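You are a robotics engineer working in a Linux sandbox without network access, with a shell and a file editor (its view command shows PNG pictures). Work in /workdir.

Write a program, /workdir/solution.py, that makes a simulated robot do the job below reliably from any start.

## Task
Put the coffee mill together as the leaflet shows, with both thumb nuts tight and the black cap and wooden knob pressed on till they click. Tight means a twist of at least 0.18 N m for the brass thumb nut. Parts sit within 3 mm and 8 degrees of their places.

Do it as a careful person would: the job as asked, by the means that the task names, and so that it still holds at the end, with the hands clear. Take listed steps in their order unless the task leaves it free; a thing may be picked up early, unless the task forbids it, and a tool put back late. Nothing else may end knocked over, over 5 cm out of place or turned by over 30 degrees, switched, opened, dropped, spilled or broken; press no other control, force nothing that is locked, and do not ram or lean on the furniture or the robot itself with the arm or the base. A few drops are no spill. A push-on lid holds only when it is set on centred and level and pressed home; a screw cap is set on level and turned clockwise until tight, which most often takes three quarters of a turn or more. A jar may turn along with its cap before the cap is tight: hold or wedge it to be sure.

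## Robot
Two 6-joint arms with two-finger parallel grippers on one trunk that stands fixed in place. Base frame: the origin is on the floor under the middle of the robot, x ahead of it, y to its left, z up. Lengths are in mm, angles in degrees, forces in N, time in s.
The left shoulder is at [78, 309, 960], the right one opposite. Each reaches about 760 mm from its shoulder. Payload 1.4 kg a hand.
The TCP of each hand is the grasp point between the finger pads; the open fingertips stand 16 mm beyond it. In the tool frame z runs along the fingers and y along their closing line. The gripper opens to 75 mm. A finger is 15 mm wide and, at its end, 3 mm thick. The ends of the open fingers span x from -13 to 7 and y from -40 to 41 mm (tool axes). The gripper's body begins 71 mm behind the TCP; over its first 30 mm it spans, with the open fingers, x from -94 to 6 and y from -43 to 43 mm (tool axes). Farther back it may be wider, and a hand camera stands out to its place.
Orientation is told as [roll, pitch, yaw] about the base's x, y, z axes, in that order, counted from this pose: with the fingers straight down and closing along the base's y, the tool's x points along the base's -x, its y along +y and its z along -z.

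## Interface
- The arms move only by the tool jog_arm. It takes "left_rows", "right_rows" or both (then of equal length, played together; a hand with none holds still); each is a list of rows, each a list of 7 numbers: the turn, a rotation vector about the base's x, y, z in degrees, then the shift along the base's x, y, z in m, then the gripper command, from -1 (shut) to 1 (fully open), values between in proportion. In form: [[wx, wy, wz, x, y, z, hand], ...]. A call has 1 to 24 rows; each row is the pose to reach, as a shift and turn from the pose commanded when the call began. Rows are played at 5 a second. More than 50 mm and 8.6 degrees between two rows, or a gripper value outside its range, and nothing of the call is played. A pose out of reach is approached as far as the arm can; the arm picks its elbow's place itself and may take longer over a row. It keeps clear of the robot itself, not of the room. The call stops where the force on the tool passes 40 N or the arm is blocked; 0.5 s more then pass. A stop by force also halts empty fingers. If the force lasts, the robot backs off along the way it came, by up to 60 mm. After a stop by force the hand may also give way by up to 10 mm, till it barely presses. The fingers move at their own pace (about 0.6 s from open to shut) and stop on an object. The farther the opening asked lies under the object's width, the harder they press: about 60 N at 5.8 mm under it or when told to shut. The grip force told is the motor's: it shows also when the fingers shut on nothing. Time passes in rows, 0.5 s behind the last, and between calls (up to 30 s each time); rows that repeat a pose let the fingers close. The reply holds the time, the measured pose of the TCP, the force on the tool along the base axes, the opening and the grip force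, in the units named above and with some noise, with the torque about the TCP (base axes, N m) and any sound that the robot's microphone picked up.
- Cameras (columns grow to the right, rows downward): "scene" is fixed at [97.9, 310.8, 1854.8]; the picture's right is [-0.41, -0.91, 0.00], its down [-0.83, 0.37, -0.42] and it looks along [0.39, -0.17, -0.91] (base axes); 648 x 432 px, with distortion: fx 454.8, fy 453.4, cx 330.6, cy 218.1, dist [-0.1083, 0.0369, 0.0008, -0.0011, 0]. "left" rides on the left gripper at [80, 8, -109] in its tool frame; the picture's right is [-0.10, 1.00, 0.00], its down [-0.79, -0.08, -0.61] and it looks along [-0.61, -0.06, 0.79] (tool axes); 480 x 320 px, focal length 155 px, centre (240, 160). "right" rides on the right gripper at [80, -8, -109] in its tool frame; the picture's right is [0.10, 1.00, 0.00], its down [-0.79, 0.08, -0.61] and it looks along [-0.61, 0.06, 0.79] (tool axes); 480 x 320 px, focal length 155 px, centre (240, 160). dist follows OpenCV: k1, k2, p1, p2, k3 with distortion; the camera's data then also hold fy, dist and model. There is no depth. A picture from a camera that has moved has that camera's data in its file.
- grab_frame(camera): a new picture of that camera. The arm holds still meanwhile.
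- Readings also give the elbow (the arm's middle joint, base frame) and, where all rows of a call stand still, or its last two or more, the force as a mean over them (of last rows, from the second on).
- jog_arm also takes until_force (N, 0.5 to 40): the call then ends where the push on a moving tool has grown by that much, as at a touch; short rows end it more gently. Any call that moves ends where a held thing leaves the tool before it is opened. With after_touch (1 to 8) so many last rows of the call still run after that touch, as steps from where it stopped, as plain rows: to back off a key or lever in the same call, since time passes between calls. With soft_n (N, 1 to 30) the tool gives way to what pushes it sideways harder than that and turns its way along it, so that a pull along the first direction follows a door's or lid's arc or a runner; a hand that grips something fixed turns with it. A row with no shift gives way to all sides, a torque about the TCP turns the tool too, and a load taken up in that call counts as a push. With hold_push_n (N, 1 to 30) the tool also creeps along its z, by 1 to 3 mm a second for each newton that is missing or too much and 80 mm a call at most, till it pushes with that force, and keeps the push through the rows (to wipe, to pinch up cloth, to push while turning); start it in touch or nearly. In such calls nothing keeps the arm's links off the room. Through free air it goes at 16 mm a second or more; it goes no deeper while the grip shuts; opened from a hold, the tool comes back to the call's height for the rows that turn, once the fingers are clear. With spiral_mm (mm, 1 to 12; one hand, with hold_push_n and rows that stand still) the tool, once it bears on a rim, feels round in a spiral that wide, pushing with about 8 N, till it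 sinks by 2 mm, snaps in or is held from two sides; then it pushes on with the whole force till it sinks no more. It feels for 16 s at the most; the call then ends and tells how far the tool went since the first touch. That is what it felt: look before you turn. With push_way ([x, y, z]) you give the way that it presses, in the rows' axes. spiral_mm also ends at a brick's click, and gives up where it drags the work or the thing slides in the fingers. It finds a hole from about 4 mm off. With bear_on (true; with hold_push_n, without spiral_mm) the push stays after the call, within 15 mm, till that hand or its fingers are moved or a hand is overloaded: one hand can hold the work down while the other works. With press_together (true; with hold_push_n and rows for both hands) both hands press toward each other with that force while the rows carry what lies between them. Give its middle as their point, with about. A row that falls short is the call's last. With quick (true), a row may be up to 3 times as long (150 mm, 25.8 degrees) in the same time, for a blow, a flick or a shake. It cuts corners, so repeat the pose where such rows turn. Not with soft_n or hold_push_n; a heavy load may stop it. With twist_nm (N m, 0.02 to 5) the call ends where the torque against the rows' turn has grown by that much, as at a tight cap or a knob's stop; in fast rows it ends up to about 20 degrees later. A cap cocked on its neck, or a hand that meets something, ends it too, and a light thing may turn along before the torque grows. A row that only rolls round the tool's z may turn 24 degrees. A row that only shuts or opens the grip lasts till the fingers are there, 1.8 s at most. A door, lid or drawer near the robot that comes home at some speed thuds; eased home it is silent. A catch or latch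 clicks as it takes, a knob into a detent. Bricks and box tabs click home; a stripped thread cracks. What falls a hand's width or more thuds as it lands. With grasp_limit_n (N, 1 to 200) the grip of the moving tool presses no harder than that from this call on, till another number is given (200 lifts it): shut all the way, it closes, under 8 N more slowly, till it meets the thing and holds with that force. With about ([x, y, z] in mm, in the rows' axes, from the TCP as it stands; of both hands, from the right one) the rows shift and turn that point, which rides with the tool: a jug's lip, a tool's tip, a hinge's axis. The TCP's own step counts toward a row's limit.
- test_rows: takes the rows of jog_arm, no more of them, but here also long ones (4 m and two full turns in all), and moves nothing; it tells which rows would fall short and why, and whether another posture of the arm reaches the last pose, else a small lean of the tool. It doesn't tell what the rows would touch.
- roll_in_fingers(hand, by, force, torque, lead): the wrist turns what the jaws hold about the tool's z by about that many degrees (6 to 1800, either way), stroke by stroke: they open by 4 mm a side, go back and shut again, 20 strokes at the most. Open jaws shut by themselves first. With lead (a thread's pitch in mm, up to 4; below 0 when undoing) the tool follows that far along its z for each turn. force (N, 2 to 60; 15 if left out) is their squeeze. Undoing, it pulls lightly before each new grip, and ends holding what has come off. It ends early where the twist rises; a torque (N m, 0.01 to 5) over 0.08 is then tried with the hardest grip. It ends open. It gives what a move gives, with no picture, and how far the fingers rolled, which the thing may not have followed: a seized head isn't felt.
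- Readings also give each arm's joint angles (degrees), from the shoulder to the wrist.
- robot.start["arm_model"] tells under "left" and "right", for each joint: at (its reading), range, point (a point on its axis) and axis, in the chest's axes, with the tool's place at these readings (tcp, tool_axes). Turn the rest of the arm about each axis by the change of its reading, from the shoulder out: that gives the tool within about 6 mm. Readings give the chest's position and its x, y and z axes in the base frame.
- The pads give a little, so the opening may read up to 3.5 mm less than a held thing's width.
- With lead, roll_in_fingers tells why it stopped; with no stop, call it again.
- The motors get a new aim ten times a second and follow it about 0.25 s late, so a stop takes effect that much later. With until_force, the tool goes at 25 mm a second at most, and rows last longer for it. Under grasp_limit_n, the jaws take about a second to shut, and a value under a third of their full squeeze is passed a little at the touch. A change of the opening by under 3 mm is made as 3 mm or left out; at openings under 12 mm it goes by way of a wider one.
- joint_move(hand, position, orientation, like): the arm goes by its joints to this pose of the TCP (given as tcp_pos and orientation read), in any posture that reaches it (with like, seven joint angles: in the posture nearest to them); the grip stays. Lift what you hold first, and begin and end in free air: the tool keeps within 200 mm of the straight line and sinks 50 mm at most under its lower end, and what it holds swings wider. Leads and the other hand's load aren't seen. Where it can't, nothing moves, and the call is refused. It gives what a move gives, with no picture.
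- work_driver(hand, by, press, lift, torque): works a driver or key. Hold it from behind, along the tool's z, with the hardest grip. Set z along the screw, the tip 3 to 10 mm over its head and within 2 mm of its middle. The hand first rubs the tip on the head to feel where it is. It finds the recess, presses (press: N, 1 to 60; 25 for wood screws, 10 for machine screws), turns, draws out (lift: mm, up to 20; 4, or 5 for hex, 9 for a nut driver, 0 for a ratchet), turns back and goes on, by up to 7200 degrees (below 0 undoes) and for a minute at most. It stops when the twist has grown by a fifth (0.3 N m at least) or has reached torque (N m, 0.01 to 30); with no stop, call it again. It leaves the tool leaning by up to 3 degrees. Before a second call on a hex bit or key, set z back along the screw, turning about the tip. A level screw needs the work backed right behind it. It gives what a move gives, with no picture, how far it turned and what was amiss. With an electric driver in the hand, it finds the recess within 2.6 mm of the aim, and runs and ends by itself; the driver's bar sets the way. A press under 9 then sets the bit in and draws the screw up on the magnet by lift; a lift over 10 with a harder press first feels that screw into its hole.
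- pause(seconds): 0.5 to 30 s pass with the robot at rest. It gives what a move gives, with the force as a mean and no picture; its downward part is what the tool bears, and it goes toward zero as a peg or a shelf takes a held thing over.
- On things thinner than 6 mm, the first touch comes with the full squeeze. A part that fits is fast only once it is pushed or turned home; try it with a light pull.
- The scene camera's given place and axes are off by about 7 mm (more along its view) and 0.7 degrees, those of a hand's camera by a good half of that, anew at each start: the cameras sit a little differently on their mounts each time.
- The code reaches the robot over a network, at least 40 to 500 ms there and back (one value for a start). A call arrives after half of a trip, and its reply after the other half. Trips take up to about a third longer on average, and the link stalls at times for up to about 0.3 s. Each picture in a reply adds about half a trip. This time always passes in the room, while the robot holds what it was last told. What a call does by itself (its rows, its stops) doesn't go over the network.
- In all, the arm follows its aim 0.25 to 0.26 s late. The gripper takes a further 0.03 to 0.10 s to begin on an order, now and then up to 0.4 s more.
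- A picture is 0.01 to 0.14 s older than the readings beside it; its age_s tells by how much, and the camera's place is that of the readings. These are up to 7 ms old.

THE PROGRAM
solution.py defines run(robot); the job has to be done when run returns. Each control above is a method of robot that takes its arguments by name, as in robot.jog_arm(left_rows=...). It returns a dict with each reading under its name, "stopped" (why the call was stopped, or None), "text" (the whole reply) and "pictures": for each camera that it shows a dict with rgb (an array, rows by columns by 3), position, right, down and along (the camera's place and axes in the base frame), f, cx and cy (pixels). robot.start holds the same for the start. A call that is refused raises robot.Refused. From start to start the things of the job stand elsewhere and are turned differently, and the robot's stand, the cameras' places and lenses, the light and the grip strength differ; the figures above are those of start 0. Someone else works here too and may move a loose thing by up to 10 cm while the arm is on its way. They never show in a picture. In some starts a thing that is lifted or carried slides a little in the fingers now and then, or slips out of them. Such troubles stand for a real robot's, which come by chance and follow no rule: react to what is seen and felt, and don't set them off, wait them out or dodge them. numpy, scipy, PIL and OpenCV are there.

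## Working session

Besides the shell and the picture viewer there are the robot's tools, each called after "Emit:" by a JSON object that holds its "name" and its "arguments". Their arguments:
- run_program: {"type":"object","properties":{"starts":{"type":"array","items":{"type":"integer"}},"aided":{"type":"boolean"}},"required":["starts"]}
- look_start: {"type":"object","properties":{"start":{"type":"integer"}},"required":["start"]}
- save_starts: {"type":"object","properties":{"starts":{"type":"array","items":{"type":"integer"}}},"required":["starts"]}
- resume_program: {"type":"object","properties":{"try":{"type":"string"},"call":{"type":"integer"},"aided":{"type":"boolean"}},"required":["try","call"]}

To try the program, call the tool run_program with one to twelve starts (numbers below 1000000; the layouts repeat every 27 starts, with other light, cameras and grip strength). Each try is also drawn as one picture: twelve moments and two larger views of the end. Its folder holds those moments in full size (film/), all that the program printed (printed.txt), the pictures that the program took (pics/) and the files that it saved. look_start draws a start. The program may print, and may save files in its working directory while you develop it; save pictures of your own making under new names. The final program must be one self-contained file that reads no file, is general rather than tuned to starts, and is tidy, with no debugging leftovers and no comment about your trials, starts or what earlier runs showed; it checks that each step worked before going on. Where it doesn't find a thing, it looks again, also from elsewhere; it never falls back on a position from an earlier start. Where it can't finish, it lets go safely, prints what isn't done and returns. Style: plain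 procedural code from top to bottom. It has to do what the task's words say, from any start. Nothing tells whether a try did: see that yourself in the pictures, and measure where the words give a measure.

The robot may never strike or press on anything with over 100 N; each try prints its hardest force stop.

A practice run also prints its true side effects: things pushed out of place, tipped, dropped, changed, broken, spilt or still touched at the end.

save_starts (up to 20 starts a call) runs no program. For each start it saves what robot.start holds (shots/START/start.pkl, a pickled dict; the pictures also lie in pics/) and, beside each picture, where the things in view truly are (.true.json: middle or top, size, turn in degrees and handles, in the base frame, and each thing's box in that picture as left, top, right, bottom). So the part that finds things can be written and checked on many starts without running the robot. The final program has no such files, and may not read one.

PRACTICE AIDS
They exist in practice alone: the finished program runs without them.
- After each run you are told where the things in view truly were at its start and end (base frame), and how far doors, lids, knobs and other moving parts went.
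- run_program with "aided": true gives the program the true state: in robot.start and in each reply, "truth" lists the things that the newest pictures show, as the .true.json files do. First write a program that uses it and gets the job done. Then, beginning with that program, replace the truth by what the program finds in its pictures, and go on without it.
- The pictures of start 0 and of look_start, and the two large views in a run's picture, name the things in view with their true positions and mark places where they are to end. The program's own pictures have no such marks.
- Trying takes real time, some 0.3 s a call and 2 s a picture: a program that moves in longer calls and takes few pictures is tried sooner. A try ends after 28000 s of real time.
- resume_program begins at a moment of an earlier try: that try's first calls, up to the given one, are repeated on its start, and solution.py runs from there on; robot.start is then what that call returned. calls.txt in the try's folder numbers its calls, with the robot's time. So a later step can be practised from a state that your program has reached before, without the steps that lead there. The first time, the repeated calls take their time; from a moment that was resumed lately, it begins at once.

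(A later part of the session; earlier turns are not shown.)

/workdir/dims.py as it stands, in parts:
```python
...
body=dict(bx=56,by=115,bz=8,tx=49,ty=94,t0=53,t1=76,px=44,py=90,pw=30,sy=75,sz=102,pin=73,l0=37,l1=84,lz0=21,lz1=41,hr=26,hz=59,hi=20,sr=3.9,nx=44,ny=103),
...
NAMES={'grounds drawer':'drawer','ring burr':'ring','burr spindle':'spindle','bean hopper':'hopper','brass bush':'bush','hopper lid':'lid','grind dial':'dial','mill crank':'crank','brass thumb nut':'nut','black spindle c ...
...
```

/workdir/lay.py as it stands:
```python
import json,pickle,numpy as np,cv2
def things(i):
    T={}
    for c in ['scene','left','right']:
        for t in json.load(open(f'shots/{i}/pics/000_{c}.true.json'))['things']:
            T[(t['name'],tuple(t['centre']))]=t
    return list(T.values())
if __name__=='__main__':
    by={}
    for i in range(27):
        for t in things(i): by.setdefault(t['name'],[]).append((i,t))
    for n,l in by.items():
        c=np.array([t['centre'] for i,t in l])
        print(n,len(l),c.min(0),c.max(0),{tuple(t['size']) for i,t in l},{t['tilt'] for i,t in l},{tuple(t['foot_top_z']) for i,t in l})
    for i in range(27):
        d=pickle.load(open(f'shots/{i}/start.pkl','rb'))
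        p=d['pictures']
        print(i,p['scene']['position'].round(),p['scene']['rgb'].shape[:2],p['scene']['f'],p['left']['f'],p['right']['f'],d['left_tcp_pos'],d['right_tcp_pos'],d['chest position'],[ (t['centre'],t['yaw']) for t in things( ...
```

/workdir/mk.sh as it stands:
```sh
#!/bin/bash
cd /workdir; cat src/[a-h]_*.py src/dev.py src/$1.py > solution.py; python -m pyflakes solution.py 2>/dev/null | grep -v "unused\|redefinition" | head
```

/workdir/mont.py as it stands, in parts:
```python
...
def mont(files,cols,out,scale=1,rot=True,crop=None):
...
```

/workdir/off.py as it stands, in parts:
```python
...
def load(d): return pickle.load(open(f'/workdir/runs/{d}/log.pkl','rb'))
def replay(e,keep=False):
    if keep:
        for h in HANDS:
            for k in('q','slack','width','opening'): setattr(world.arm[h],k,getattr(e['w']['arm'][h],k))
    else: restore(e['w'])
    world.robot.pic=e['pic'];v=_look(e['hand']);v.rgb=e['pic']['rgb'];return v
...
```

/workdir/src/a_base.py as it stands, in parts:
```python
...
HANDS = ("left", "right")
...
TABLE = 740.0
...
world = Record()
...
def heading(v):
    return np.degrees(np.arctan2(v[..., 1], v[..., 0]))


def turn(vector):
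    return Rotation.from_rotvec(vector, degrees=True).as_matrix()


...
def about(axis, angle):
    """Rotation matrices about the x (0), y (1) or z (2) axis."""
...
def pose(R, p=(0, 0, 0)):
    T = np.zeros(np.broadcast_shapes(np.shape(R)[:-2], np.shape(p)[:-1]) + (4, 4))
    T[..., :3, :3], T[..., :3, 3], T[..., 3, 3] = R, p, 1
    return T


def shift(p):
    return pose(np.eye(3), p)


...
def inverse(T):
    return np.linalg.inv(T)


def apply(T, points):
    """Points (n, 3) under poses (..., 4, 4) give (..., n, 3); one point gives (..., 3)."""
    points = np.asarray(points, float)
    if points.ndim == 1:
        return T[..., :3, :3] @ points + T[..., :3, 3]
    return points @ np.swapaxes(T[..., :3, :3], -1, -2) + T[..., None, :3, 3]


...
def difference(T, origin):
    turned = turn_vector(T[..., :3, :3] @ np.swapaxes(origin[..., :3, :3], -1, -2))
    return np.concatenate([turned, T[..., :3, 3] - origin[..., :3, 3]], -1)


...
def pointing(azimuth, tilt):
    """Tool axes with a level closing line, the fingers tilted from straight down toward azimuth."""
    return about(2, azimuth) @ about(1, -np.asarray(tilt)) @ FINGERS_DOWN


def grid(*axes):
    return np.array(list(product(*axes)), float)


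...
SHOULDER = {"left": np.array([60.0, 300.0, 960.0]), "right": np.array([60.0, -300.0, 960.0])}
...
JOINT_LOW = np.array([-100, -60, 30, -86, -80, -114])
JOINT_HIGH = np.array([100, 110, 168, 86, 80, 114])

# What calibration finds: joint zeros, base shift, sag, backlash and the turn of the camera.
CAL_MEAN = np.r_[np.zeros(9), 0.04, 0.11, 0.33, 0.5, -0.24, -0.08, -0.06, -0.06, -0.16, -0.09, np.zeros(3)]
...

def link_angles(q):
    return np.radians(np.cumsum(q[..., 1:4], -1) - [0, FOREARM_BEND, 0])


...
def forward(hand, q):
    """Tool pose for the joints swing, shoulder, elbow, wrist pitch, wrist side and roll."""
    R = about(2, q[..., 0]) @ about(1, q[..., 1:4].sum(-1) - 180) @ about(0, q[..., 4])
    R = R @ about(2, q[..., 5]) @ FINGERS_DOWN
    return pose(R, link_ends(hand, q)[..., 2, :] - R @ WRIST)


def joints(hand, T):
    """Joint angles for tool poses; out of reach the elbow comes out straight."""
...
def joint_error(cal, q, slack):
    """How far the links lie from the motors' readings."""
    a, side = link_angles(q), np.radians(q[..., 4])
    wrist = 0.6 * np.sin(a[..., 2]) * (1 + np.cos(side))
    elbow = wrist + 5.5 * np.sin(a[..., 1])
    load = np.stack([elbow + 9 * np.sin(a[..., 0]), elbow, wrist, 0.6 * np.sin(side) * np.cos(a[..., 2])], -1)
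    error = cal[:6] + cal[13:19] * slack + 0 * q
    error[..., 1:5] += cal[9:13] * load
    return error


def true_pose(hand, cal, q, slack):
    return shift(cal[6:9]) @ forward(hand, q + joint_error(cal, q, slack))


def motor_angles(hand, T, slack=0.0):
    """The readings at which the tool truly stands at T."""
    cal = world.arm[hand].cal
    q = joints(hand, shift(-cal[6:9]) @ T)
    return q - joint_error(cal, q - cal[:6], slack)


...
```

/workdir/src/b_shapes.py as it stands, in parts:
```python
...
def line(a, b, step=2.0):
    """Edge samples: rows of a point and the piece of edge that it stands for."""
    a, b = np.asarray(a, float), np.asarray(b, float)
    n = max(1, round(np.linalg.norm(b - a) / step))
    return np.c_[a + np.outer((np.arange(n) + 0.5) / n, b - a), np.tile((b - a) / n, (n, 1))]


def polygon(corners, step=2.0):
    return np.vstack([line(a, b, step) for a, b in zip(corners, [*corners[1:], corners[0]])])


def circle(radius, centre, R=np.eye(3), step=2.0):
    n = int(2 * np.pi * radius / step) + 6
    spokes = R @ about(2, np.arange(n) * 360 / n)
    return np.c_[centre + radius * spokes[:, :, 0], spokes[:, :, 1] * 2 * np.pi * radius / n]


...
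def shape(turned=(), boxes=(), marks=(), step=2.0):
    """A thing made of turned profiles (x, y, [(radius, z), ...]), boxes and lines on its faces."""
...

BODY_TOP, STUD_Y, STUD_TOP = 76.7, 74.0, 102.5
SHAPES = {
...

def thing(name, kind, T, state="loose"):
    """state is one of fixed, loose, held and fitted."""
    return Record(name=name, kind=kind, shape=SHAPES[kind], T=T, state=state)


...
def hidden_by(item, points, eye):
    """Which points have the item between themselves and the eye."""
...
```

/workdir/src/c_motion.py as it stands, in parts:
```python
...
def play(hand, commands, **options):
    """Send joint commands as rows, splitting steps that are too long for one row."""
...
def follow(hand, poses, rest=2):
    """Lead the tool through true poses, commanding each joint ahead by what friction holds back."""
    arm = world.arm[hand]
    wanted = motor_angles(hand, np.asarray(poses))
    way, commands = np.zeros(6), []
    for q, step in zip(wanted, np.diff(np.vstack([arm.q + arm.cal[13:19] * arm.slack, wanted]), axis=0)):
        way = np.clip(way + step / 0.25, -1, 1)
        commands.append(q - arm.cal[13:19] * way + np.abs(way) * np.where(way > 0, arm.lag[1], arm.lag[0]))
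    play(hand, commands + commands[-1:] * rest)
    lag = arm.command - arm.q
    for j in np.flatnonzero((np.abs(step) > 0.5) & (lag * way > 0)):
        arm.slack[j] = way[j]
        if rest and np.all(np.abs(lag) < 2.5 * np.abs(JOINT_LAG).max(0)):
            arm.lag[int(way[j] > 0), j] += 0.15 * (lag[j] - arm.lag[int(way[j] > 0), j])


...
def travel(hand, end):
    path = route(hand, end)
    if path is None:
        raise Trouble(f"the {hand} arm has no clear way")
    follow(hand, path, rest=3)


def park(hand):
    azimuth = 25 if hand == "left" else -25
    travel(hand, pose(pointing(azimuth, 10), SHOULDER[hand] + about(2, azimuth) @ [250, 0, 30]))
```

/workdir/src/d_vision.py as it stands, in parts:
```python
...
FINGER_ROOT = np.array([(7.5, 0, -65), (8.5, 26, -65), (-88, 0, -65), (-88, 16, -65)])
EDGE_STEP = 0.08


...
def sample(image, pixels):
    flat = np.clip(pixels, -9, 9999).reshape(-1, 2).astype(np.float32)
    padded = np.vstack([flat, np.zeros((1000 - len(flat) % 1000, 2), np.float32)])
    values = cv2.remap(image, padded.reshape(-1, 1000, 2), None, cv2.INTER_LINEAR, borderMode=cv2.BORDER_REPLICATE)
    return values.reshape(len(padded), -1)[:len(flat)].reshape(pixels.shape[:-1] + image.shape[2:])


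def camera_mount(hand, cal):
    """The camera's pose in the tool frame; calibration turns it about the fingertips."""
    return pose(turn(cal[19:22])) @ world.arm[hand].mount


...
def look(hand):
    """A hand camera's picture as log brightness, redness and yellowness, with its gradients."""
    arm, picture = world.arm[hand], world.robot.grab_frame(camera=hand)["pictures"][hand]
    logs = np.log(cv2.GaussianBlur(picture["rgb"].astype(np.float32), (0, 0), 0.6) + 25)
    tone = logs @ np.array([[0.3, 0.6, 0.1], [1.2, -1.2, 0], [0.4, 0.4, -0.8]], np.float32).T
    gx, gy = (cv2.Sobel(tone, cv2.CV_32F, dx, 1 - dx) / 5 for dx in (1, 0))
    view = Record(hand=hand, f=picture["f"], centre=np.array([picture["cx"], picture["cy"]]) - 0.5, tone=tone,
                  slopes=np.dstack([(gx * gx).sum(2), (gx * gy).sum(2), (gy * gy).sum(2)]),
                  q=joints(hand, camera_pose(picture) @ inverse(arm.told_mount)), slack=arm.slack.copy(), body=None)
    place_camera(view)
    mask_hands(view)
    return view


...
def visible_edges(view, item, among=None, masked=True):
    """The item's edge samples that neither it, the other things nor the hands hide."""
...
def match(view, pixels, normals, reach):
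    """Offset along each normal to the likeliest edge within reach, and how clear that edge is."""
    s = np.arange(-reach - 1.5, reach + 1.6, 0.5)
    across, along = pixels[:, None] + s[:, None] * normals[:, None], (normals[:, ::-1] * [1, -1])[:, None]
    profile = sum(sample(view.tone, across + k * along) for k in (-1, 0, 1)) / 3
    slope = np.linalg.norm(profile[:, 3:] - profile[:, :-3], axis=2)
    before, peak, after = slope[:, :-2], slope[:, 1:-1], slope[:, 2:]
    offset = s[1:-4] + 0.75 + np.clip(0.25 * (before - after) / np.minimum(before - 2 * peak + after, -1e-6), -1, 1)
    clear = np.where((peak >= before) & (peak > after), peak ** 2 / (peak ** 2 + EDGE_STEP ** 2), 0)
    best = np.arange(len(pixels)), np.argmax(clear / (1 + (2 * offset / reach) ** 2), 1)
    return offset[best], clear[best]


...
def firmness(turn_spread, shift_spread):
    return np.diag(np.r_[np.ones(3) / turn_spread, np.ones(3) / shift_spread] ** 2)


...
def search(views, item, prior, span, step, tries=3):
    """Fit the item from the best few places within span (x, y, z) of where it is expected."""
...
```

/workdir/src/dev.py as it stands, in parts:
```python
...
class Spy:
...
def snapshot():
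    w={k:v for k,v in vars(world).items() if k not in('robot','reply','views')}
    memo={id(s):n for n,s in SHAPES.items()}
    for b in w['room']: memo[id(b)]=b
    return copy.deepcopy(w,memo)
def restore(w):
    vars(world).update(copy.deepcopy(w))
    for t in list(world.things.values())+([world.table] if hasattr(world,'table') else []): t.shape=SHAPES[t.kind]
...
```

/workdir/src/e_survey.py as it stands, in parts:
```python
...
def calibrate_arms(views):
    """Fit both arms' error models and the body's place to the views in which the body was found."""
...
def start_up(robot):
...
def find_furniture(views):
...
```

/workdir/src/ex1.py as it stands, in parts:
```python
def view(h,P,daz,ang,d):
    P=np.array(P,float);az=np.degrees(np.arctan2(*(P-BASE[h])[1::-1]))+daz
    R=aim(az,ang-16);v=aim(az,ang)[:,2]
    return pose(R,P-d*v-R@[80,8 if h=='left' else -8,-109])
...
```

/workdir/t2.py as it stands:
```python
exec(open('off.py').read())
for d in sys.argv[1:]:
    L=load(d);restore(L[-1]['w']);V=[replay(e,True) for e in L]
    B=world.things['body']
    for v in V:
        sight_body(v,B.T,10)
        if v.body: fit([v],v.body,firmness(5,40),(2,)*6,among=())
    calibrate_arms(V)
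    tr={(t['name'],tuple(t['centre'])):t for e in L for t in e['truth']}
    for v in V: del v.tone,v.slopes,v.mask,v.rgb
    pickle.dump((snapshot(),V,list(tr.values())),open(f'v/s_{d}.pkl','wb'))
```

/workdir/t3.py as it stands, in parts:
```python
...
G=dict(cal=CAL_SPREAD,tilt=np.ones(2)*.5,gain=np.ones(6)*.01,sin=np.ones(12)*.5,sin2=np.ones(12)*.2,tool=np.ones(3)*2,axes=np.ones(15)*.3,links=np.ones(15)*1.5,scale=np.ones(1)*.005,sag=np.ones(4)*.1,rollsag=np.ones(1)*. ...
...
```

```bash
cd /workdir && python - <<'E'
s=open('src/d_vision.py').read()
s=s.replace('''    logs = np.log(cv2.GaussianBlur(picture["rgb"].astype(np.float32), (0, 0), 0.6) + 25)
    tone = logs @ np.array([[0.3, 0.6, 0.1], [1.2, -1.2, 0], [0.4, 0.4, -0.8]], np.float32).T
''','''    light = cv2.GaussianBlur(picture["rgb"].astype(np.float32), (0, 0), 0.5) + 25
    tone = np.log(light) @ TONES
''')
s=s.replace("EDGE_STEP = 0.08\n","TONES = np.array([[0.3, 0.6, 0.1], [1.2, -1.2, 0], [0.4, 0.4, -0.8]], np.float32).T\nEDGE_STEP = 0.08\n")
s=s.replace('''- 0.5, tone=tone,
                  slopes=''','''- 0.5,
                  light=light, tone=tone, slopes=''')
s=s.replace('''    profile = sum(sample(view.tone, across + k * along) for k in (-1, 0, 1)) / 3
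    slope = np.linalg.norm(profile[:, 3:] - profile[:, :-3], axis=2)
''','''    profile = sum(sample(view.light, across + k * along) for k in (-1, 0, 1))
    slope = np.linalg.norm((profile[:, 3:] - profile[:, :-3]) @ TONES, axis=2)
    contrast = ((np.log(profile[:, 4:-1] / profile[:, 1:-4]) @ TONES) ** 2).sum(2)
''')
s=s.replace("peak ** 2 / (peak ** 2 + EDGE_STEP ** 2), 0)","contrast / (contrast + EDGE_STEP ** 2), 0)")
open('src/d_vision.py','w').write(s)
E
sed -i 's/del v.tone,/del v.light,v.tone,/' t2.py
export OMP_NUM_THREADS=1; python t2.py 010_start0 010_start3 011_start1{3,4,5,6,7} & python t2.py 011_start{18,19,20,21,22,23,24}; wait; python t3.py; python t4.py | grep -A2 -E "^(cal|tilt|tool|axes|links|scale|body|[0-9])"; cat ba.py | head -70; python -c "
from lay import *
print({t['name']:t['size'] for t in things(0)+things(1)})"
```

```text
[0.18 0.21 0.13 1.32 1.08 1.02] [0.21 0.22 0.17 1.28 1.51 1.11]
0.4243389690339538 [0.02 0.   0.06 0.47 0.59 0.36] [0.1  0.11 0.09 0.84 0.84 0.74]
cal 
  mean [-0.044  0.083 -0.123 -0.024  0.065  0.012  2.199  0.782  0.353  0.002 -0.037  0.042 -0.163  0.102  0.021  0.041  0.037  0.05   0.042  0.011  0.134 -0.048] 
  std  [0.382 0.032 0.263 1.904 1.647 2.508 4.906 1.619 0.379 0.001 0.003 0.006 0.02  0.029 0.006 0.003 0.003 0.018 0.003 0.241 0.266 0.013]
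tilt 
  mean [-0.048 -0.487] 
  std  [0.216 0.248]
--
tool 
  mean [-1.817  0.059  0.14 ] 
  std  [0.063 0.267 0.579]
axes 
  mean [-0.039  0.083 -0.04  -0.019 -0.125 -0.    -0.063 -0.179  0.045  0.053 -0.316  0.066 -0.032  0.034 -0.236] 
  std  [0.12  0.009 0.029 0.041 0.129 0.049 0.009 0.982 0.009 0.186 0.047 0.037 0.189 0.009 0.357]
links 
  mean [-0.001 -0.171  0.353  0.579 -0.171  0.006 -0.006 -0.171 -0.66   0.417 -0.171 -1.311 -0.417 -0.04  -0.14 ] 
  std  [0.074 0.377 0.118 0.292 0.377 0.814 0.15  0.377 0.468 0.379 0.377 0.047 0.379 0.047 0.427]
scale 
  mean [-0.004] 
  std  [0.]
--
body 
  mean [ 0.049  0.216 -0.054] 
  std  [0.009 0.047 0.009]
exec(open('src/kin0.py').read());exec(open('src/vis0.py').read());exec(open('dims.py').read())
from mont import mont
import sys,os
L=[l for r in sys.argv[1:] for l in pickle.load(open(f'runs/{r}/log.pkl','rb')) if l['tag'] not in('','fingers')]
D={n:{k:float(x) for k,x in d.items()} for n,d in D0.items()}
objs={('body',):dict(n='body',T0=pose(rz(-2.2),[582.3,102,740]),sig=[.01,.01,10,10,10,.01])};V=[]
ME={'left':[0.81,-1.21,-0.39,0.6,-0.12,0.57],'right':[-2.69,-1.46,0.64,-0.26,0.28,-0.74]}
for l in L:
    h=l['cam'];v=make_view(l['pic'],h);M=mount(h);e=np.array(ME[h]);v['M']=pose(rot(e[3:])@M[:3,:3],M[:3,3]+e[:3])
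    v['mask']=finger_mask(v,75,v['M']);v['o']=[('body',)];v['l']=l
    for t in l['truth']:
        if t['name'] in NAMES:
            k=(t['name'],*t['centre'],t['yaw']);n=NAMES[t['name']]
            if t['tilt'] in(0,90):
                objs.setdefault(k,dict(n=n,T0=true_pose(t),sig=[.01,.01,.3,.3,.3,.01]));v['o'].append(k)
    V.append(v)
for o in objs.values(): o['T']=o['T0']
SH={n:build(n,d) for n,d in D.items()}
def visible(v):
    out=[]
    for k in v['o']:
        o=objs[k];eye=apply(inv(o['T']),v['T'][:3,3]);E=outline(SH[o['n']],eye);P=apply(o['T'],E[:,:3]);u=project(v,P)
        i=np.where((sample(v['mask'],u)==0)&((P-v['T'][:3,3])@v['T'][:3,2]>20))[0] 
        for k2 in v['o']:
            if len(i): I=inv(objs[k2]['T']);i=i[~hidden(SH[objs[k2]['n']],apply(I,P[i]),apply(I,v['T'][:3,3]))]
        if len(i)>5:
            t=(project(v,P[i]+.1*E[i,3:]@o['T'][:3,:3].T)-u[i])*10
            out.append((k,i,eye,P[i],u[i],unit(t)[:,::-1]*[1,-1],np.minimum(np.linalg.norm(t,axis=1)/3,1)))
    return out
def grad(v,P,n):
    R=v['T'][:3,:3];Y=(P-v['T'][:3,3])@R
    return (np.c_[n,-(n*Y[:,:2]).sum(1)/Y[:,2]]*v['f']/Y[:,2:])@R.T
def moved(T,x): return pose(rot(x[:3])@T[:3,:3],T[:3,3]+x[3:])
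def diff(T,T0): return np.r_[rotvec(T[:3,:3]@T0[:3,:3].T),T[:3,3]-T0[:3,3]]
def camfit(v,T,reaches):
    v['T']=T;o=visible(v);P=np.vstack([a[3] for a in o]);n=np.vstack([a[5] for a in o]);w0=np.hstack([a[6] for a in o]);st=max(1,len(P)//500);P,n,w0=P[::st],n[::st],w0[::st]*st
    for reach in reaches:
        off,w=match(v,project(v,P),n,reach);w=w*w0/(1+(off/(reach/4))**2);G=grad(v,P,n);J=-np.c_[np.cross(P-v['T'][:3,3],G)*np.pi/180,G]
        W=np.diag([1/4]*3+[1/36]*3)*(reach/2)**2
        v['T']=moved(v['T'],np.linalg.solve(J.T@(J*w[:,None])+W,J.T@(w*off)-W@diff(v['T'],T)))
    return w.sum()/w0.sum(),v['T']
rng=np.random.default_rng(0);cache=pickle.load(open('v/cache.pkl','rb')) if os.path.exists('v/cache.pkl') else {}
for j,v in enumerate(V):
    key=tuple(v['read'][:3,3])
    if key not in cache:
        tcp=(v['read']@inv(mount(v['hand'])));best=(0,None)
        for it in range(40):
            T=moved(tcp,rng.normal(size=6)*[2.5,2.5,2.5,4,4,4])@v['M'] if it<25 else moved(best[1]@inv(v['M']),rng.normal(size=6)*[1,1,1,2,2,2])@v['M']
            r=camfit(v,T,(12,10,8,6,4,3,2,2))
            if r[0]>best[0]: best=r
        cache[key]=best[1]
    v['T']=cache[key]
ks=list(objs);pn=[(n,k) for n in D for k in D[n]]
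for reach in (4,4,3,3,3,2,2,2,2,2):
    SH={n:build(n,d) for n,d in D.items()};SP={(n,k):build(n,{**D[n],k:D[n][k]+1e-4}) for n,k in pn}
    N=6*len(V)+6*len(ks)+len(pn);H=np.zeros((N,N));b=np.zeros(N);o0=6*len(V);p0=o0+6*len(ks)
    pw=np.r_[[.01]*o0,np.hstack([1/np.array(objs[k]['sig'])**2 for k in ks]),[.3]*len(pn)]
    H+=np.diag(pw);b-=pw*np.r_[np.zeros(o0),np.hstack([diff(objs[k]['T'],objs[k]['T0']) for k in ks]),[D[n][k]-D0[n][k] for n,k in pn]]
    for j,v in enumerate(V):
        s0=s1=0
        for k,i,eye,P,u,n,w0 in visible(v):
            o=objs[k];off,w=match(v,u,n,reach);w=w*w0/(1+(off/(reach/4))**2);s0+=w0.sum();s1+=w.sum();w=w/(reach/3)**2;G=grad(v,P,n)
            E=outline(SH[o['n']],eye);Jp=[]
            for q in D[o['n']]:
                E2=outline(SP[o['n'],q],eye);Jp.append((((E2-E)[i,:3]@o['T'][:3,:3].T)*G).sum(1)*1e4 if len(E2)==len(E) else 0*w)
            J=np.c_[-np.cross(P-v['T'][:3,3],G)*np.pi/180,-G,np.cross(P-o['T'][:3,3],G)*np.pi/180,G,np.array(Jp).T]
            ix=np.r_[6*j+np.arange(6),o0+6*ks.index(k)+np.arange(6),[p0+pn.index((o['n'],q)) for q in D[o['n']]]]
            H[np.ix_(ix,ix)]+=J.T@(J*w[:,None]);b[ix]+=J.T@(w*off)
        v['score']=s1/s0
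    x=np.linalg.solve(H,b)
{'grounds drawer': [56.0, 106.0, 42.0], 'ring burr': [50.0, 50.0, 18.0], 'burr spindle': [32.0, 32.0, 132.0], 'bean hopper': [176.0, 80.0, 46.0], 'brass bush': [27.0, 27.0, 18.0], 'hopper lid': [80.0, 80.0, 23.0], 'grind dial': [48.0, 48.0, 18.0], 'mill crank': [116.0, 26.0, 30.0], 'brass thumb nut': [30.0, 30.0, 18.0], 'black spindle cap': [26.0, 26.0, 20.0], 'wooden crank knob': [28.0, 28.0, 40.0], 'leaflet': [420.0, 115.0, 296.0]}
```

```bash
cd /workdir && python - <<'E'
s=open('ba.py').read()
s=s.replace("from mont import mont\n",'''from mont import mont
TONES = np.array([[0.3, 0.6, 0.1], [1.2, -1.2, 0], [0.4, 0.4, -0.8]], np.float32).T
def match(view, pixels, normals, reach):
    if 'light' not in view: view['light']=cv2.GaussianBlur(view['l']['pic']["rgb"].astype(np.float32), (0, 0), 0.5) + 25
    s = np.arange(-reach - 1.5, reach + 1.6, 0.5)
    across, along = pixels[:, None] + s[:, None] * normals[:, None], (normals[:, ::-1] * [1, -1])[:, None]
    profile = sum(sample(view['light'], across + k * along) for k in (-1, 0, 1))
    slope = np.linalg.norm((profile[:, 3:] - profile[:, :-3]) @ TONES, axis=2)
    contrast = ((np.log(profile[:, 4:-1] / profile[:, 1:-4]) @ TONES) ** 2).sum(2)
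    before, peak, after = slope[:, :-2], slope[:, 1:-1], slope[:, 2:]
    offset = s[1:-4] + 0.75 + np.clip(0.25 * (before - after) / np.minimum(before - 2 * peak + after, -1e-6), -1, 1)
    clear = np.where((peak >= before) & (peak > after), contrast / (contrast + .08 ** 2), 0)
    best = np.arange(len(pixels)), np.argmax(clear / (1 + (2 * offset / reach) ** 2), 1)
    return offset[best], clear[best]
''',1)
open('ba.py','w').write(s)
E
tail -12 ba.py | cut -c1-250; python ba.py 006_start0 2>&1 | tail -20 | cut -c1-400
```

```text
        v['score']=s1/s0
    x=np.linalg.solve(H,b)
    for j,v in enumerate(V): v['T']=moved(v['T'],x[6*j:6*j+6]);cache[tuple(v['read'][:3,3])]=v['T']
    for j,k in enumerate(ks): objs[k]['T']=moved(objs[k]['T'],x[o0+6*j:o0+6*j+6])
    for j,(n,k) in enumerate(pn): D[n][k]+=x[p0+j]
C=np.linalg.inv(H)
for n in D: print(n,' '.join(f'{k}={x:.1f}' for k,x in D[n].items()))
print(diff(objs['body',]['T'],np.eye(4)),np.array([v['score'] for v in V]))
pickle.dump(cache,open('v/cache.pkl','wb'))
pickle.dump([dict(T=v['T'],read=v['read'],M=v['M'],hand=v['hand'],score=v['score'],r=v['l']['r'],cmd=v['l']['cmd'],C=C[6*j:6*j+6,6*j:6*j+6]) for j,v in enumerate(V)],open('v/cams.pkl','wb'))
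ims=[draw(v,np.vstack([a[4] for a in visible(v)]),(110,150,370,320),2.4) for v in V];pickle.dump(ims,open('v/ims.pkl','wb'))
mont([ims[i-15] for i in (16,21,27,37,41,47,49,52,60,67,70,74)],3,'v/a.png',1,False)
body bx=55.8 by=114.9 bz=8.3 tx=48.8 ty=93.8 t0=53.5 t1=77.0 px=44.6 py=89.7 pw=29.3 sy=74.0 sz=102.3 pin=73.0 l0=37.0 l1=83.3 lz0=21.6 lz1=42.1 hr=25.6 hz=59.0 hi=20.0 sr=2.6 nx=42.8 ny=103.8
ring r=24.9 h=17.0 ri=20.8 rj=18.4 zj=9.0
bush r0=8.9 z=11.8 r=13.0 h=17.7 ri=6.3
cap r=12.7 z=14.6 r1=11.0 h=17.8
dial r=23.7 z=8.2 r1=11.9 h=17.3 f=7.7
nut r0=8.8 z=5.6 r=14.7 h=17.5 ri=2.9
knob r=13.9 z0=0.7 r0=12.8 z1=35.4 r1=11.8 h=38.7 ri=4.2
lid r0=34.7 z0=6.0 r=39.8 z1=7.9 z2=8.6 r1=14.8 h=22.3 ri=7.2
spindle r0=16.7 z0=2.0 r1=8.2 z1=21.1 r=5.6 z2=79.5 rh=4.2 z3=118.0 rp=3.4 h=130.2
hopper x=87.9 y=27.8 t=4.1 r0=23.1 z0=5.5 r=39.9 z1=35.5 h=45.4 ri=36.7 rh=13.5 rb=9.3 zh=36.6 w=3.9 hx=74.1 hr=3.8 rl=19.0
crank r=12.8 h=16.7 w=7.7 t=5.1 l=104.2 px=95.4 pr=3.9 ph=29.1 f=9.1
drawer b=-52.2 f=26.6 w=27.4 h=39.7 t=3.2 pf=33.7 pw=27.7 ph=41.4 kz=22.0 sr=2.8 k0=44.8 k1=51.8 kr=8.5
[ -0.02  -0.    -2.06 581.33 101.69 740.01] [0.71 0.53 0.73 0.66 0.71 0.71 0.67 0.62 0.72 0.67 0.6  0.71 0.22 0.59 0.68 0.72 0.67 0.62 0.32 0.7  0.71 0.67 0.57 0.27 0.65 0.74 0.67 0.7  0.62 0.7  0.72 0.13 0.6  0.6  0.59 0.56 0.6  0.69 0.58
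 0.58 0.6  0.63 0.61 0.7  0.58 0.55 0.57 0.63 0.63 0.53 0.58 0.59 0.59 0.57 0.56 0.61 0.59 0.62 0.66 0.58]
```

```bash
cd /workdir && python - <<'E'
s=open('src/b_shapes.py').read()
a=s.index('BODY_TOP, STUD_Y');b=s.index('def thing(')
s=s[:a]+'''BODY_TOP, STUD_Y, STUD_TOP, CRANK_ARM = 77.0, 74.0, 102.5, 95.0
SHAPES = {
    "body": shape(
        [(0, y, [(2.7, BODY_TOP), (2.7, STUD_TOP), (0, STUD_TOP)]) for y in (STUD_Y, -STUD_Y)],
        [(-55.8, 55.8, -114.9, 114.9, 0, 8.2), (-48.8, 48.8, -93.8, 93.8, 53.5, BODY_TOP),
         (-44.6, 44.6, 29.3, 89.7, 8.2, 53.5), (-44.6, 44.6, -89.7, -29.3, 8.2, 53.5)],
        [circle(25.6, [0, 0, BODY_TOP]),
         polygon([(-45, -37, 21.6), (-45, -83.3, 21.6), (-45, -83.3, 42.1), (-45, -37, 42.1)], 3)]
        + [circle(5.2, [x, y, 9.7]) for x, y in product((-42.9, 42.9), (-103.8, 103.8))], step=3),
    "table": shape([], [(-250, 150, -600, 600, -0.5, 0)], step=12),
    "leaflet": shape([], [(0, 1, -210, 210, 0, 307)], step=6),
    "drawer": shape(
        [], [(-39.5, 39.5, -27.4, 27.4, 0, 39.7), (-46.6, -40, -27.7, 27.7, 0, 41.5)],
        [polygon([(x, y, 39.7) for x, y in ((-36.2, -24.2), (36.2, -24.2), (36.2, 24.2), (-36.2, 24.2))])]
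        + [circle(8.5, [x, 0, 22], about(1, 90)) for x in (-57.7, -64.7)]),
    "ring": shape([(0, 0, [(24.9, 0), (24.9, 17.3), (20.8, 17.3), (18.4, 9)])]),
    "spindle": shape([(0, 0, [(0, 0), (16.5, 0), (8.4, 21), (5.7, 21), (5.7, 79.5), (4.2, 79.5),
                              (4.2, 118), (3.4, 118), (3.4, 130.7), (0, 130.7)])]),
    "hopper": shape(
        [(0, 0, [(22.4, 4), (39.9, 35.5), (39.9, 45.5), (36.7, 45.5), (36.7, 36), (19, 4)]),
         (0, 0, [(13.5, 26), (13.5, 36.7), (9.3, 36.7)])],
        [(-87.9, 87.9, -27.8, 27.8, 0, 4)],
        [circle(3.8, [x, 0, 4]) for x in (STUD_Y, -STUD_Y)]
        + [line([14 * s, y, 36.7], [34 * s, y, 36.7]) for s, y in product((1, -1), (3.9, -3.9))]),
    "nut": shape([(0, 0, [(0, 0), (8.8, 0), (8.8, 5.7), (14.7, 5.7), (14.7, 17.6), (0, 17.6)])],
                 marks=[circle(3, [0, 0, 17.6])]),
    "bush": shape([(0, 0, [(0, 0), (8.9, 0), (8.9, 12), (13.2, 12), (13.2, 17.7), (0, 17.7)])],
                  marks=[circle(6.3, [0, 0, 17.7])]),
    "lid": shape([(0, 0, [(0, 0), (35, 0), (35, 5), (39.8, 5), (39.8, 8), (14.8, 8.4), (14.8, 22.5), (0, 22.5)])],
                 marks=[circle(7.1, [0, 0, 22.5])]),
    "dial": shape([(0, 0, [(0, 0), (23.7, 0), (23.7, 8.1), (11.9, 8.1), (11.9, 17.5), (0, 17.5)])],
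                  marks=[circle(4.5, [0, 0, 17.5])]),
    "crank": shape([(0, 0, [(0, 0), (12.8, 0), (12.8, 16.7), (0, 16.7)]),
                    (CRANK_ARM, 0, [(3.9, 5), (3.9, 28.8), (0, 29.3)])],
                   [(10, 103.5, -7.8, 7.8, 0, 5)], [circle(4.6, [0, 0, 16.7])]),
    "cap": shape([(0, 0, [(0, 0), (12.8, 0), (12.8, 15), (10.8, 19), (0, 19)])]),
    "knob": shape([(0, 0, [(0, 0), (13.9, 0.4), (13.9, 35.4), (11.6, 39.1), (0, 39.1)])],
                  marks=[circle(4.2, [0, 0, 0])]),
}


'''+s[b:]
open('src/b_shapes.py','w').write(s)
s=open('t4.py').read()
s=s.replace("names=","G={k:G[k] for k in sys.argv[1].split(',')}\nnames=")
open('t4.py','w').write(s)
E
export OMP_NUM_THREADS=1; python t2.py 010_start0 010_start3 011_start1{3,4,5,6,7} & python t2.py 011_start{18,19,20,21,22,23,24}; wait; python t3.py; python t4.py cal,tilt,body; python t4.py cal,tilt,body,tool,scale
```

```text
[0.17 0.22 0.14 1.41 1.08 1.03] [0.21 0.22 0.17 1.29 1.51 1.11]
0.7308774728556147 [0.   0.   0.07 0.74 0.95 0.46] [0.12 0.14 0.11 1.28 1.17 0.95]
cal 
  mean [-0.162  0.703 -0.489 -0.444 -0.132 -0.091  0.563  0.472  2.78  -0.009 -0.033 -0.042  0.31   0.11   0.034  0.06   0.028  0.052  0.037  0.018  0.048  0.045] 
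  std  [0.334 0.257 0.383 2.136 1.669 2.574 5.191 2.799 0.819 0.004 0.004 0.057 0.156 0.022 0.009 0.022 0.014 0.006 0.003 0.231 0.264 0.014]
tilt 
  mean [ 0.032 -0.564] 
  std  [0.195 0.24 ]
body 
  mean [ 0.115  0.129 -0.118] 
  std  [0.047 0.055 0.012]
0.6528395665754921 [0.03 0.02 0.07 0.49 0.63 0.38] [0.13 0.14 0.11 1.01 0.98 0.95]
cal 
  mean [-0.156  0.37  -0.411 -0.233 -0.144 -0.167  1.831  1.203 -0.162  0.002 -0.041 -0.032  0.103  0.103  0.022  0.043  0.034  0.054  0.046  0.01   0.113 -0.019] 
  std  [0.358 0.242 0.305 2.151 1.683 2.557 5.099 2.057 0.535 0.006 0.018 0.069 0.082 0.028 0.009 0.017 0.009 0.016 0.003 0.239 0.264 0.013]
tilt 
  mean [-0.031 -0.511] 
  std  [0.184 0.232]
body 
  mean [ 0.04   0.238 -0.125] 
  std  [0.05  0.062 0.013]
tool 
  mean [-1.739  0.038 -0.776] 
  std  [0.136 0.223 0.634]
scale 
  mean [-0.004] 
  std  [0.002]
```

```bash
cd /workdir && python - <<'E'
s=open('src/a_base.py').read()
a=s.index('# What calibration finds');b=s.index('def link_angles')
s=s[:a]+'''SAG = np.array([0.042, 0.07, 0.3, 0.6])
BACKLASH = np.array([0.14, 0.06, 0.02, 0.03, 0.1, 0.045])

# What calibration finds: joint zeros, turn and shift of the shoulder, shift of the tool, turn of the camera.
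CAL_MEAN = np.array([-0.15, 0.37, -0.41, 0, 0, 0, 0, -0.5, 0, 0, 0, 0, -1.7, 0, -0.7, 0, 0.1, 0])
CAL_SPREAD = np.array([0.45, 0.35, 0.4, 2.5, 2.5, 2.8, 0.25, 0.3, 0.1, 2, 2, 1, 0.4, 0.4, 0.7, 0.3, 0.3, 0.3])


'''+s[b:]
s=s.replace("JOINT_HIGH = np.array([100, 110, 168, 86, 80, 114])\n\nSAG","JOINT_HIGH = np.array([100, 110, 168, 86, 80, 114])\nSAG")
s=s.replace("cal[:6] + cal[13:19] * slack + 0 * q","cal[:6] - BACKLASH * slack + 0 * q").replace("cal[9:13] * load","SAG * load")
s=s.replace('''def true_pose(hand, cal, q, slack):
    return shift(cal[6:9]) @ forward(hand, q + joint_error(cal, q, slack))
''','''def shoulder_error(hand, cal):
    return pose(turn(cal[6:9]), cal[9:12] + SHOULDER[hand]) @ shift(-SHOULDER[hand])


def true_pose(hand, cal, q, slack):
    return shoulder_error(hand, cal) @ forward(hand, q + joint_error(cal, q, slack)) @ shift(cal[12:15])
''')
s=s.replace("joints(hand, shift(-cal[6:9]) @ T)","joints(hand, inverse(shoulder_error(hand, cal)) @ T @ shift(-cal[12:15]))")
open('src/a_base.py','w').write(s)
s=open('src/c_motion.py').read()
s=s.replace("arm.q + arm.cal[13:19] * arm.slack","arm.q - BACKLASH * arm.slack").replace("q - arm.cal[13:19] * way","q + BACKLASH * way")
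open('src/c_motion.py','w').write(s)
s=open('src/d_vision.py').read()
s=s.replace("cal[19:22]","cal[15:18]")
open('src/d_vision.py','w').write(s)
s=open('off.py').read()
s+='''
from dims import NAMES
def truth_pose(t):
    n=NAMES[t['name']];R=about(2,float(t['yaw']));c=np.array([*t['centre'][:2],t['foot_top_z'][0]])
    if n=='crank': c=c-R@[45,0,0]
    if n=='drawer': R=R@about(2,90.);c=c+R@[12.8,0,0]
    if n=='knob' and t['tilt']>45: R=R@about(1,-90.);c=c+[0,0,14]-R@[0,0,20]
    return pose(R,c)
def survey_of(d):
    L=load(d);w,V0,tr=pickle.load(open(f'v/s_{d}.pkl','rb'));restore(w);V=[replay(e,True) for e in L[:len(V0)]]
    for v,v0 in zip(V,V0): v.body=v0.body
    return V,[thing(NAMES[t['name']]+str(k),NAMES[t['name']],truth_pose(t)) for k,t in enumerate(tr) if t['name'] in NAMES]
'''
open('off.py','w').write(s)
E
cat > t3.py <<'E'
exec(open('off.py').read())
for f in sorted(glob.glob('v/s_*.pkl')):
    w,V,tr=pickle.load(open(f,'rb'));restore(w);B0=world.things['body'].T
    calibrate_arms(V);B=world.things['body'].T
    pickle.dump((snapshot(),V,tr),open(f,'wb'))
    V,P=survey_of(f[4:-4]);find_furniture(V[:6]);tb=inverse(B)@world.table.T
    w,V0,tr=pickle.load(open(f,'rb'));pickle.dump((snapshot(),V0,tr),open(f,'wb'))
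    D=np.array([difference(v.body.T,B) for v in V if v.body]);E=[]
    for p in P:
        if p.kind in('lid','ring','dial','hopper','drawer','nut'):
            T=p.T;vs=sorted(V,key=lambda v:-visible_edges(v,p).weights.sum())[:3]
            search(vs,p,firmness(np.array([.01,.01,2]),np.array([20,20,.01])),(16,16,0),2);E.append(p.T[:2,3]-T[:2,3])
    print(f[4:-4],len(P),np.median(np.abs(D),0),B[:2,3]-B0[:2,3],'parts',np.mean(E,0),np.std(E,0),'table',tb[:2,3],heading(tb[:3,0]).round(1))
E
python t3.py
```

```text
010_start0 12 [0.12 0.09 0.09 0.6  0.6  0.47] [-0.74  3.81] parts [-8.12 10.32] [5.6  1.43] table [5.31 8.93] -0.1
010_start3 12 [0.15 0.13 0.08 0.44 0.63 0.46] [ 1.55 -2.81] parts [ -2.49 -10.  ] [6.89 1.96] table [0.61 7.02] 0.5
011_start13 12 [0.11 0.07 0.07 0.41 0.57 0.38] [-1.66  4.12] parts [14.16  5.68] [3.77 1.07] table [4.48 7.68] 0.0
011_start14 12 [0.07 0.11 0.1  0.6  0.56 0.42] [ 1.58 -5.12] parts [ 2.76 -6.58] [4.58 2.17] table [5.1 7.3] 0.0
011_start15 12 [0.11 0.17 0.07 0.58 0.76 0.36] [-0.67  0.53] parts [ 1.64 -2.64] [1.32 0.6 ] table [4.75 9.05] 0.1
011_start16 12 [0.07 0.1  0.06 0.84 0.57 0.52] [ 0.91 -2.81] parts [-8.44 -4.44] [3.46 0.74] table [5.28 8.91] -0.0
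011_start17 12 [0.13 0.09 0.09 0.55 0.59 0.34] [ 1.05 -7.85] parts [14.53 -2.9 ] [1.84 1.41] table [4.34 6.61] -0.0
011_start18 12 [0.13 0.08 0.13 0.55 0.41 0.28] [-2.88  7.38] parts [ 7.63 10.83] [7.02 2.91] table [5.22 8.11] -0.0
011_start19 12 [0.12 0.06 0.11 0.41 0.78 0.38] [-2.1   3.72] parts [-0.03  3.08] [2.64 1.15] table [5.22 8.6 ] -0.1
011_start20 12 [0.13 0.14 0.18 1.08 0.87 0.62] [ 0.96 -4.12] parts [-6.38 -3.22] [1.33 1.2 ] table [5.21 7.9 ] 0.1
011_start21 12 [0.08 0.08 0.05 0.25 0.35 0.24] [ 1.54 -5.11] parts [ 4.56 -3.81] [3.31 1.6 ] table [5.03 8.91] -0.0
011_start22 12 [0.09 0.12 0.09 0.61 0.5  0.4 ] [ 0.62 -0.13] parts [-0.19 -0.85] [0.83 0.53] table [5.01 8.76] -0.0
011_start23 12 [0.07 0.11 0.12 0.5  0.77 0.43] [ 0.4  -1.76] parts [ 4.59 -3.54] [2.66 0.77] table [ 5.18 -3.79] 0.0
011_start24 12 [0.09 0.11 0.07 0.57 0.67 0.32] [ 3.09 -5.95] parts [ 1.01 -9.  ] [7.75 1.78] table [4.92 7.26] 0.0
```

```bash
cd /workdir && cat > t3.py <<'E'
exec(open('off.py').read())
C={}
for f in sorted(glob.glob('v/s_*.pkl')):
    V,P=survey_of(f[4:-4]);A=[];Bq=[]
    for p in P:
        if p.kind in('lid','ring','dial','nut','cap'):
            q=Record(**vars(p));vs=sorted(V,key=lambda v:-visible_edges(v,p).weights.sum())[:3]
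            search(vs,q,firmness(np.array([.01,.01,2]),np.array([20,20,.01])),(24,20,0),2);A.append(p.T[:2,3]);Bq.append(q.T[:2,3])
    A,Bq=np.array(A),np.array(Bq);a,b=A-A.mean(0),Bq-Bq.mean(0);R=about(2,np.degrees(np.arctan2((a[:,0]*b[:,1]-a[:,1]*b[:,0]).sum(),(a*b).sum())))
    G=pose(R,np.r_[Bq.mean(0)-R[:2,:2]@A.mean(0),0]);print(f,heading(R[:,0]).round(2),np.abs(a@R[:2,:2].T-b).max(0))
    for p in P: p.T=G@p.T
    pickle.dump([(p.name,p.kind,p.T) for p in P],open(f.replace('s_','p_'),'wb'))
    for v in V:
        px=grid(np.arange(0,480,2),np.arange(0,320,2));ray=np.c_[(px-v.centre)/v.f,np.ones(len(px))]@v.T[:3,:3].T
        X=v.T[:3,3]+ray*((TABLE-0.5-v.T[2,3])/np.minimum(ray[:,2:],-1e-3));l=apply(inverse(world.table.T),X)
        ok=(sample(v.mask,px)==0)&(np.linalg.norm(X-v.T[:3,3],axis=1)<450)&(l[:,0]>-240)&(l[:,0]<140)&(np.abs(l[:,1])<585)&(X[:,0]>230)
        d=sample(v.tone,px)-world.arm[v.hand].table_tone;lab=np.zeros(len(px),int);its=P+[world.things['body'],world.things['leaflet']]
        for k,p in enumerate(its):
            i=np.flatnonzero(ok);i=i[hidden_by(p,X[i],v.T[:3,3])];lab[i]=np.where(lab[i]>0,99,k+1)
        lab[~ok]=98;im=lab.reshape(240,160).astype(np.uint8);K=cv2.getStructuringElement(cv2.MORPH_CROSS,(3,3));pure=(cv2.erode(im,K)==cv2.dilate(im,K)).ravel()
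        for k,n in enumerate(['table']+[p.kind for p in its]): C.setdefault(n,[]).append(d[pure&(lab==k)][::20 if k==0 else 5 if n=='body' else 1])
C={k:np.vstack(v) for k,v in C.items()};pickle.dump(C,open('v/col.pkl','wb'))
ims=[]
for n,c in C.items():
    if n=='leaflet': continue
    h1=np.histogram2d(-c[:,0],c[:,2],bins=(110,110),range=((-1,1.6),(-.5,.6)))[0];h2=np.histogram2d(-c[:,1],c[:,2],bins=(110,110),range=((-.8,.3),(-.5,.6)))[0]
    m=np.vstack([h1,h2]);m=cv2.resize((255*(m/m.max())**.35).astype(np.uint8),None,fx=2,fy=2,interpolation=0);m=cv2.cvtColor(m,8)
    m[:,100,2]=255;m[85,:,2]=255;m[380,:,2]=255;m[220]=128;m[:,0]=128;m[220::20,::20,1]=255;cv2.putText(m,n,(5,15),0,.5,(0,255,255));ims.append(m)
mont(ims,7,'v/a.png',rot=False)
E
python t3.py
```

```text
v/s_010_start0.pkl 1.13 [0.39 0.97]
v/s_010_start3.pkl -1.36 [0.77 1.89]
v/s_011_start13.pkl 0.72 [0.41 0.93]
v/s_011_start14.pkl -0.95 [0.98 1.77]
v/s_011_start15.pkl -0.21 [0.5  0.79]
v/s_011_start16.pkl -0.57 [1.33 0.88]
v/s_011_start17.pkl -0.6 [0.77 0.89]
v/s_011_start18.pkl 1.59 [0.63 0.69]
v/s_011_start19.pkl 0.44 [0.97 1.53]
v/s_011_start20.pkl -0.42 [0.92 1.68]
v/s_011_start21.pkl -0.69 [0.68 1.27]
v/s_011_start22.pkl -0.14 [0.42 0.69]
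v/s_011_start23.pkl -0.6 [0.52 0.59]
v/s_011_start24.pkl -1.31 [0.25 1.43]
```

View /workdir/v/a.png

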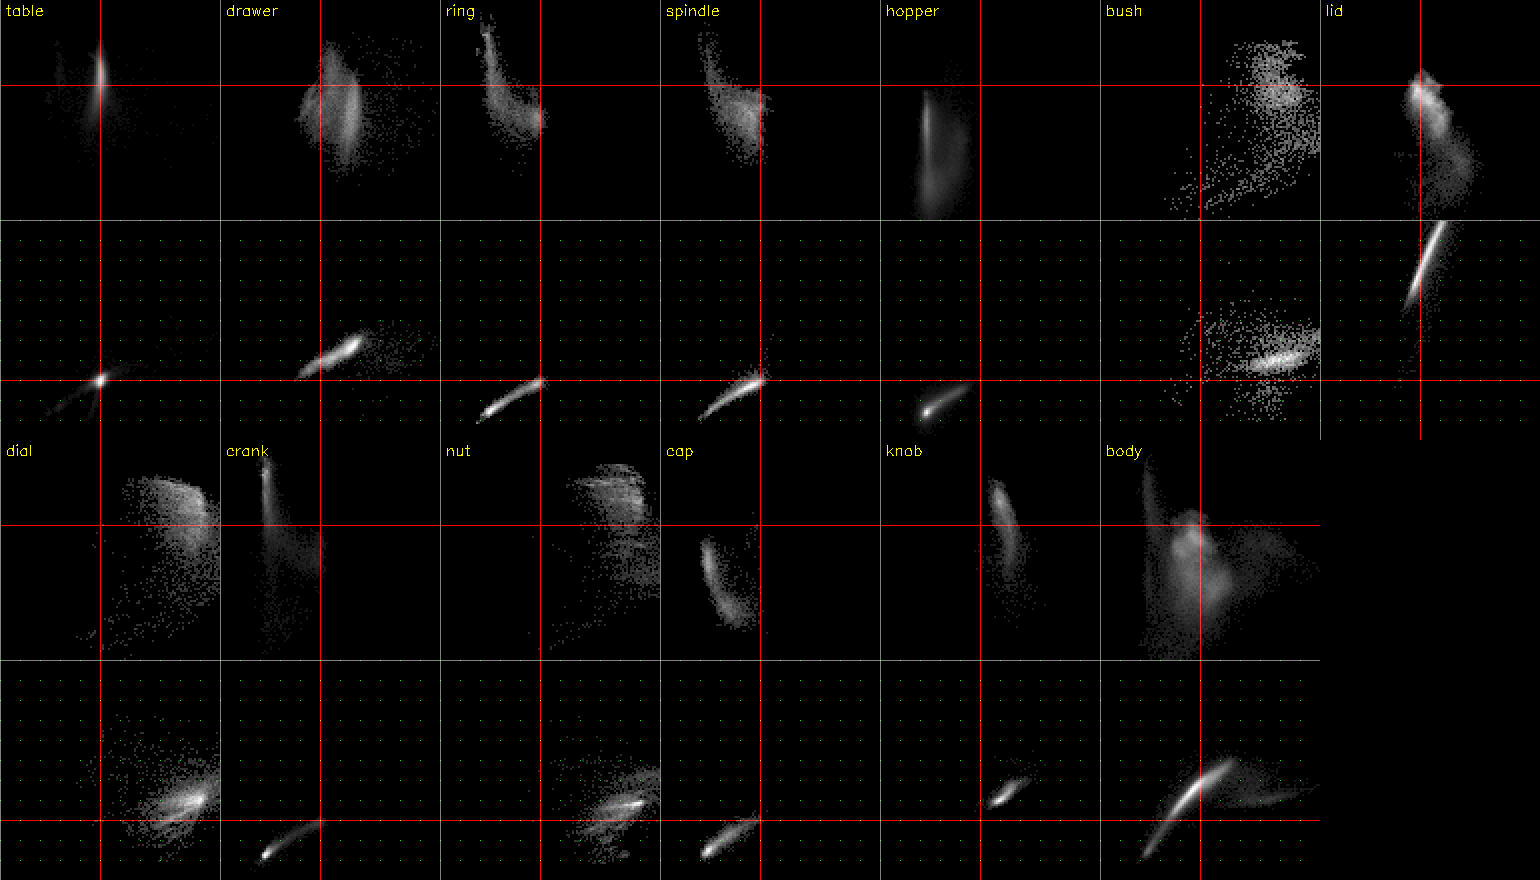

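```bash
cd /workdir && cat > src/ex4.py <<'E'
def run(robot):
    start_up(Spy(robot));h='right';arm=world.arm[h];OUT=[]
    for h in HANDS: park(h)
    travel(h,pose(pointing(5,45),[540,-270,900]))
    play(h,[arm.q]*2)
    base=np.array([.3,1.35,.75,.58,.65,.6]);off=np.array([0,-.05,-.25,0,0,0])
    for n in(1,2):
      for k in (1.2,1.5,1.8,2.1,2.5,3.0) if n==1 else (1.1,1.3,1.5,1.8):
        D=[]
        for s in(1,1,-1,-1):
            q=arm.q;play(h,[q+off+s*k*base*[1,1,-1,-1,1,1]]*n+[q+off]);D.append((arm.q-q)*s*[1,1,-1,-1,1,1])
        print(n,k,*(np.array(D).T*100).round().astype(int))
    print(world.reply['text'])
E
./mk.sh ex4
```

```text
(no output)
```

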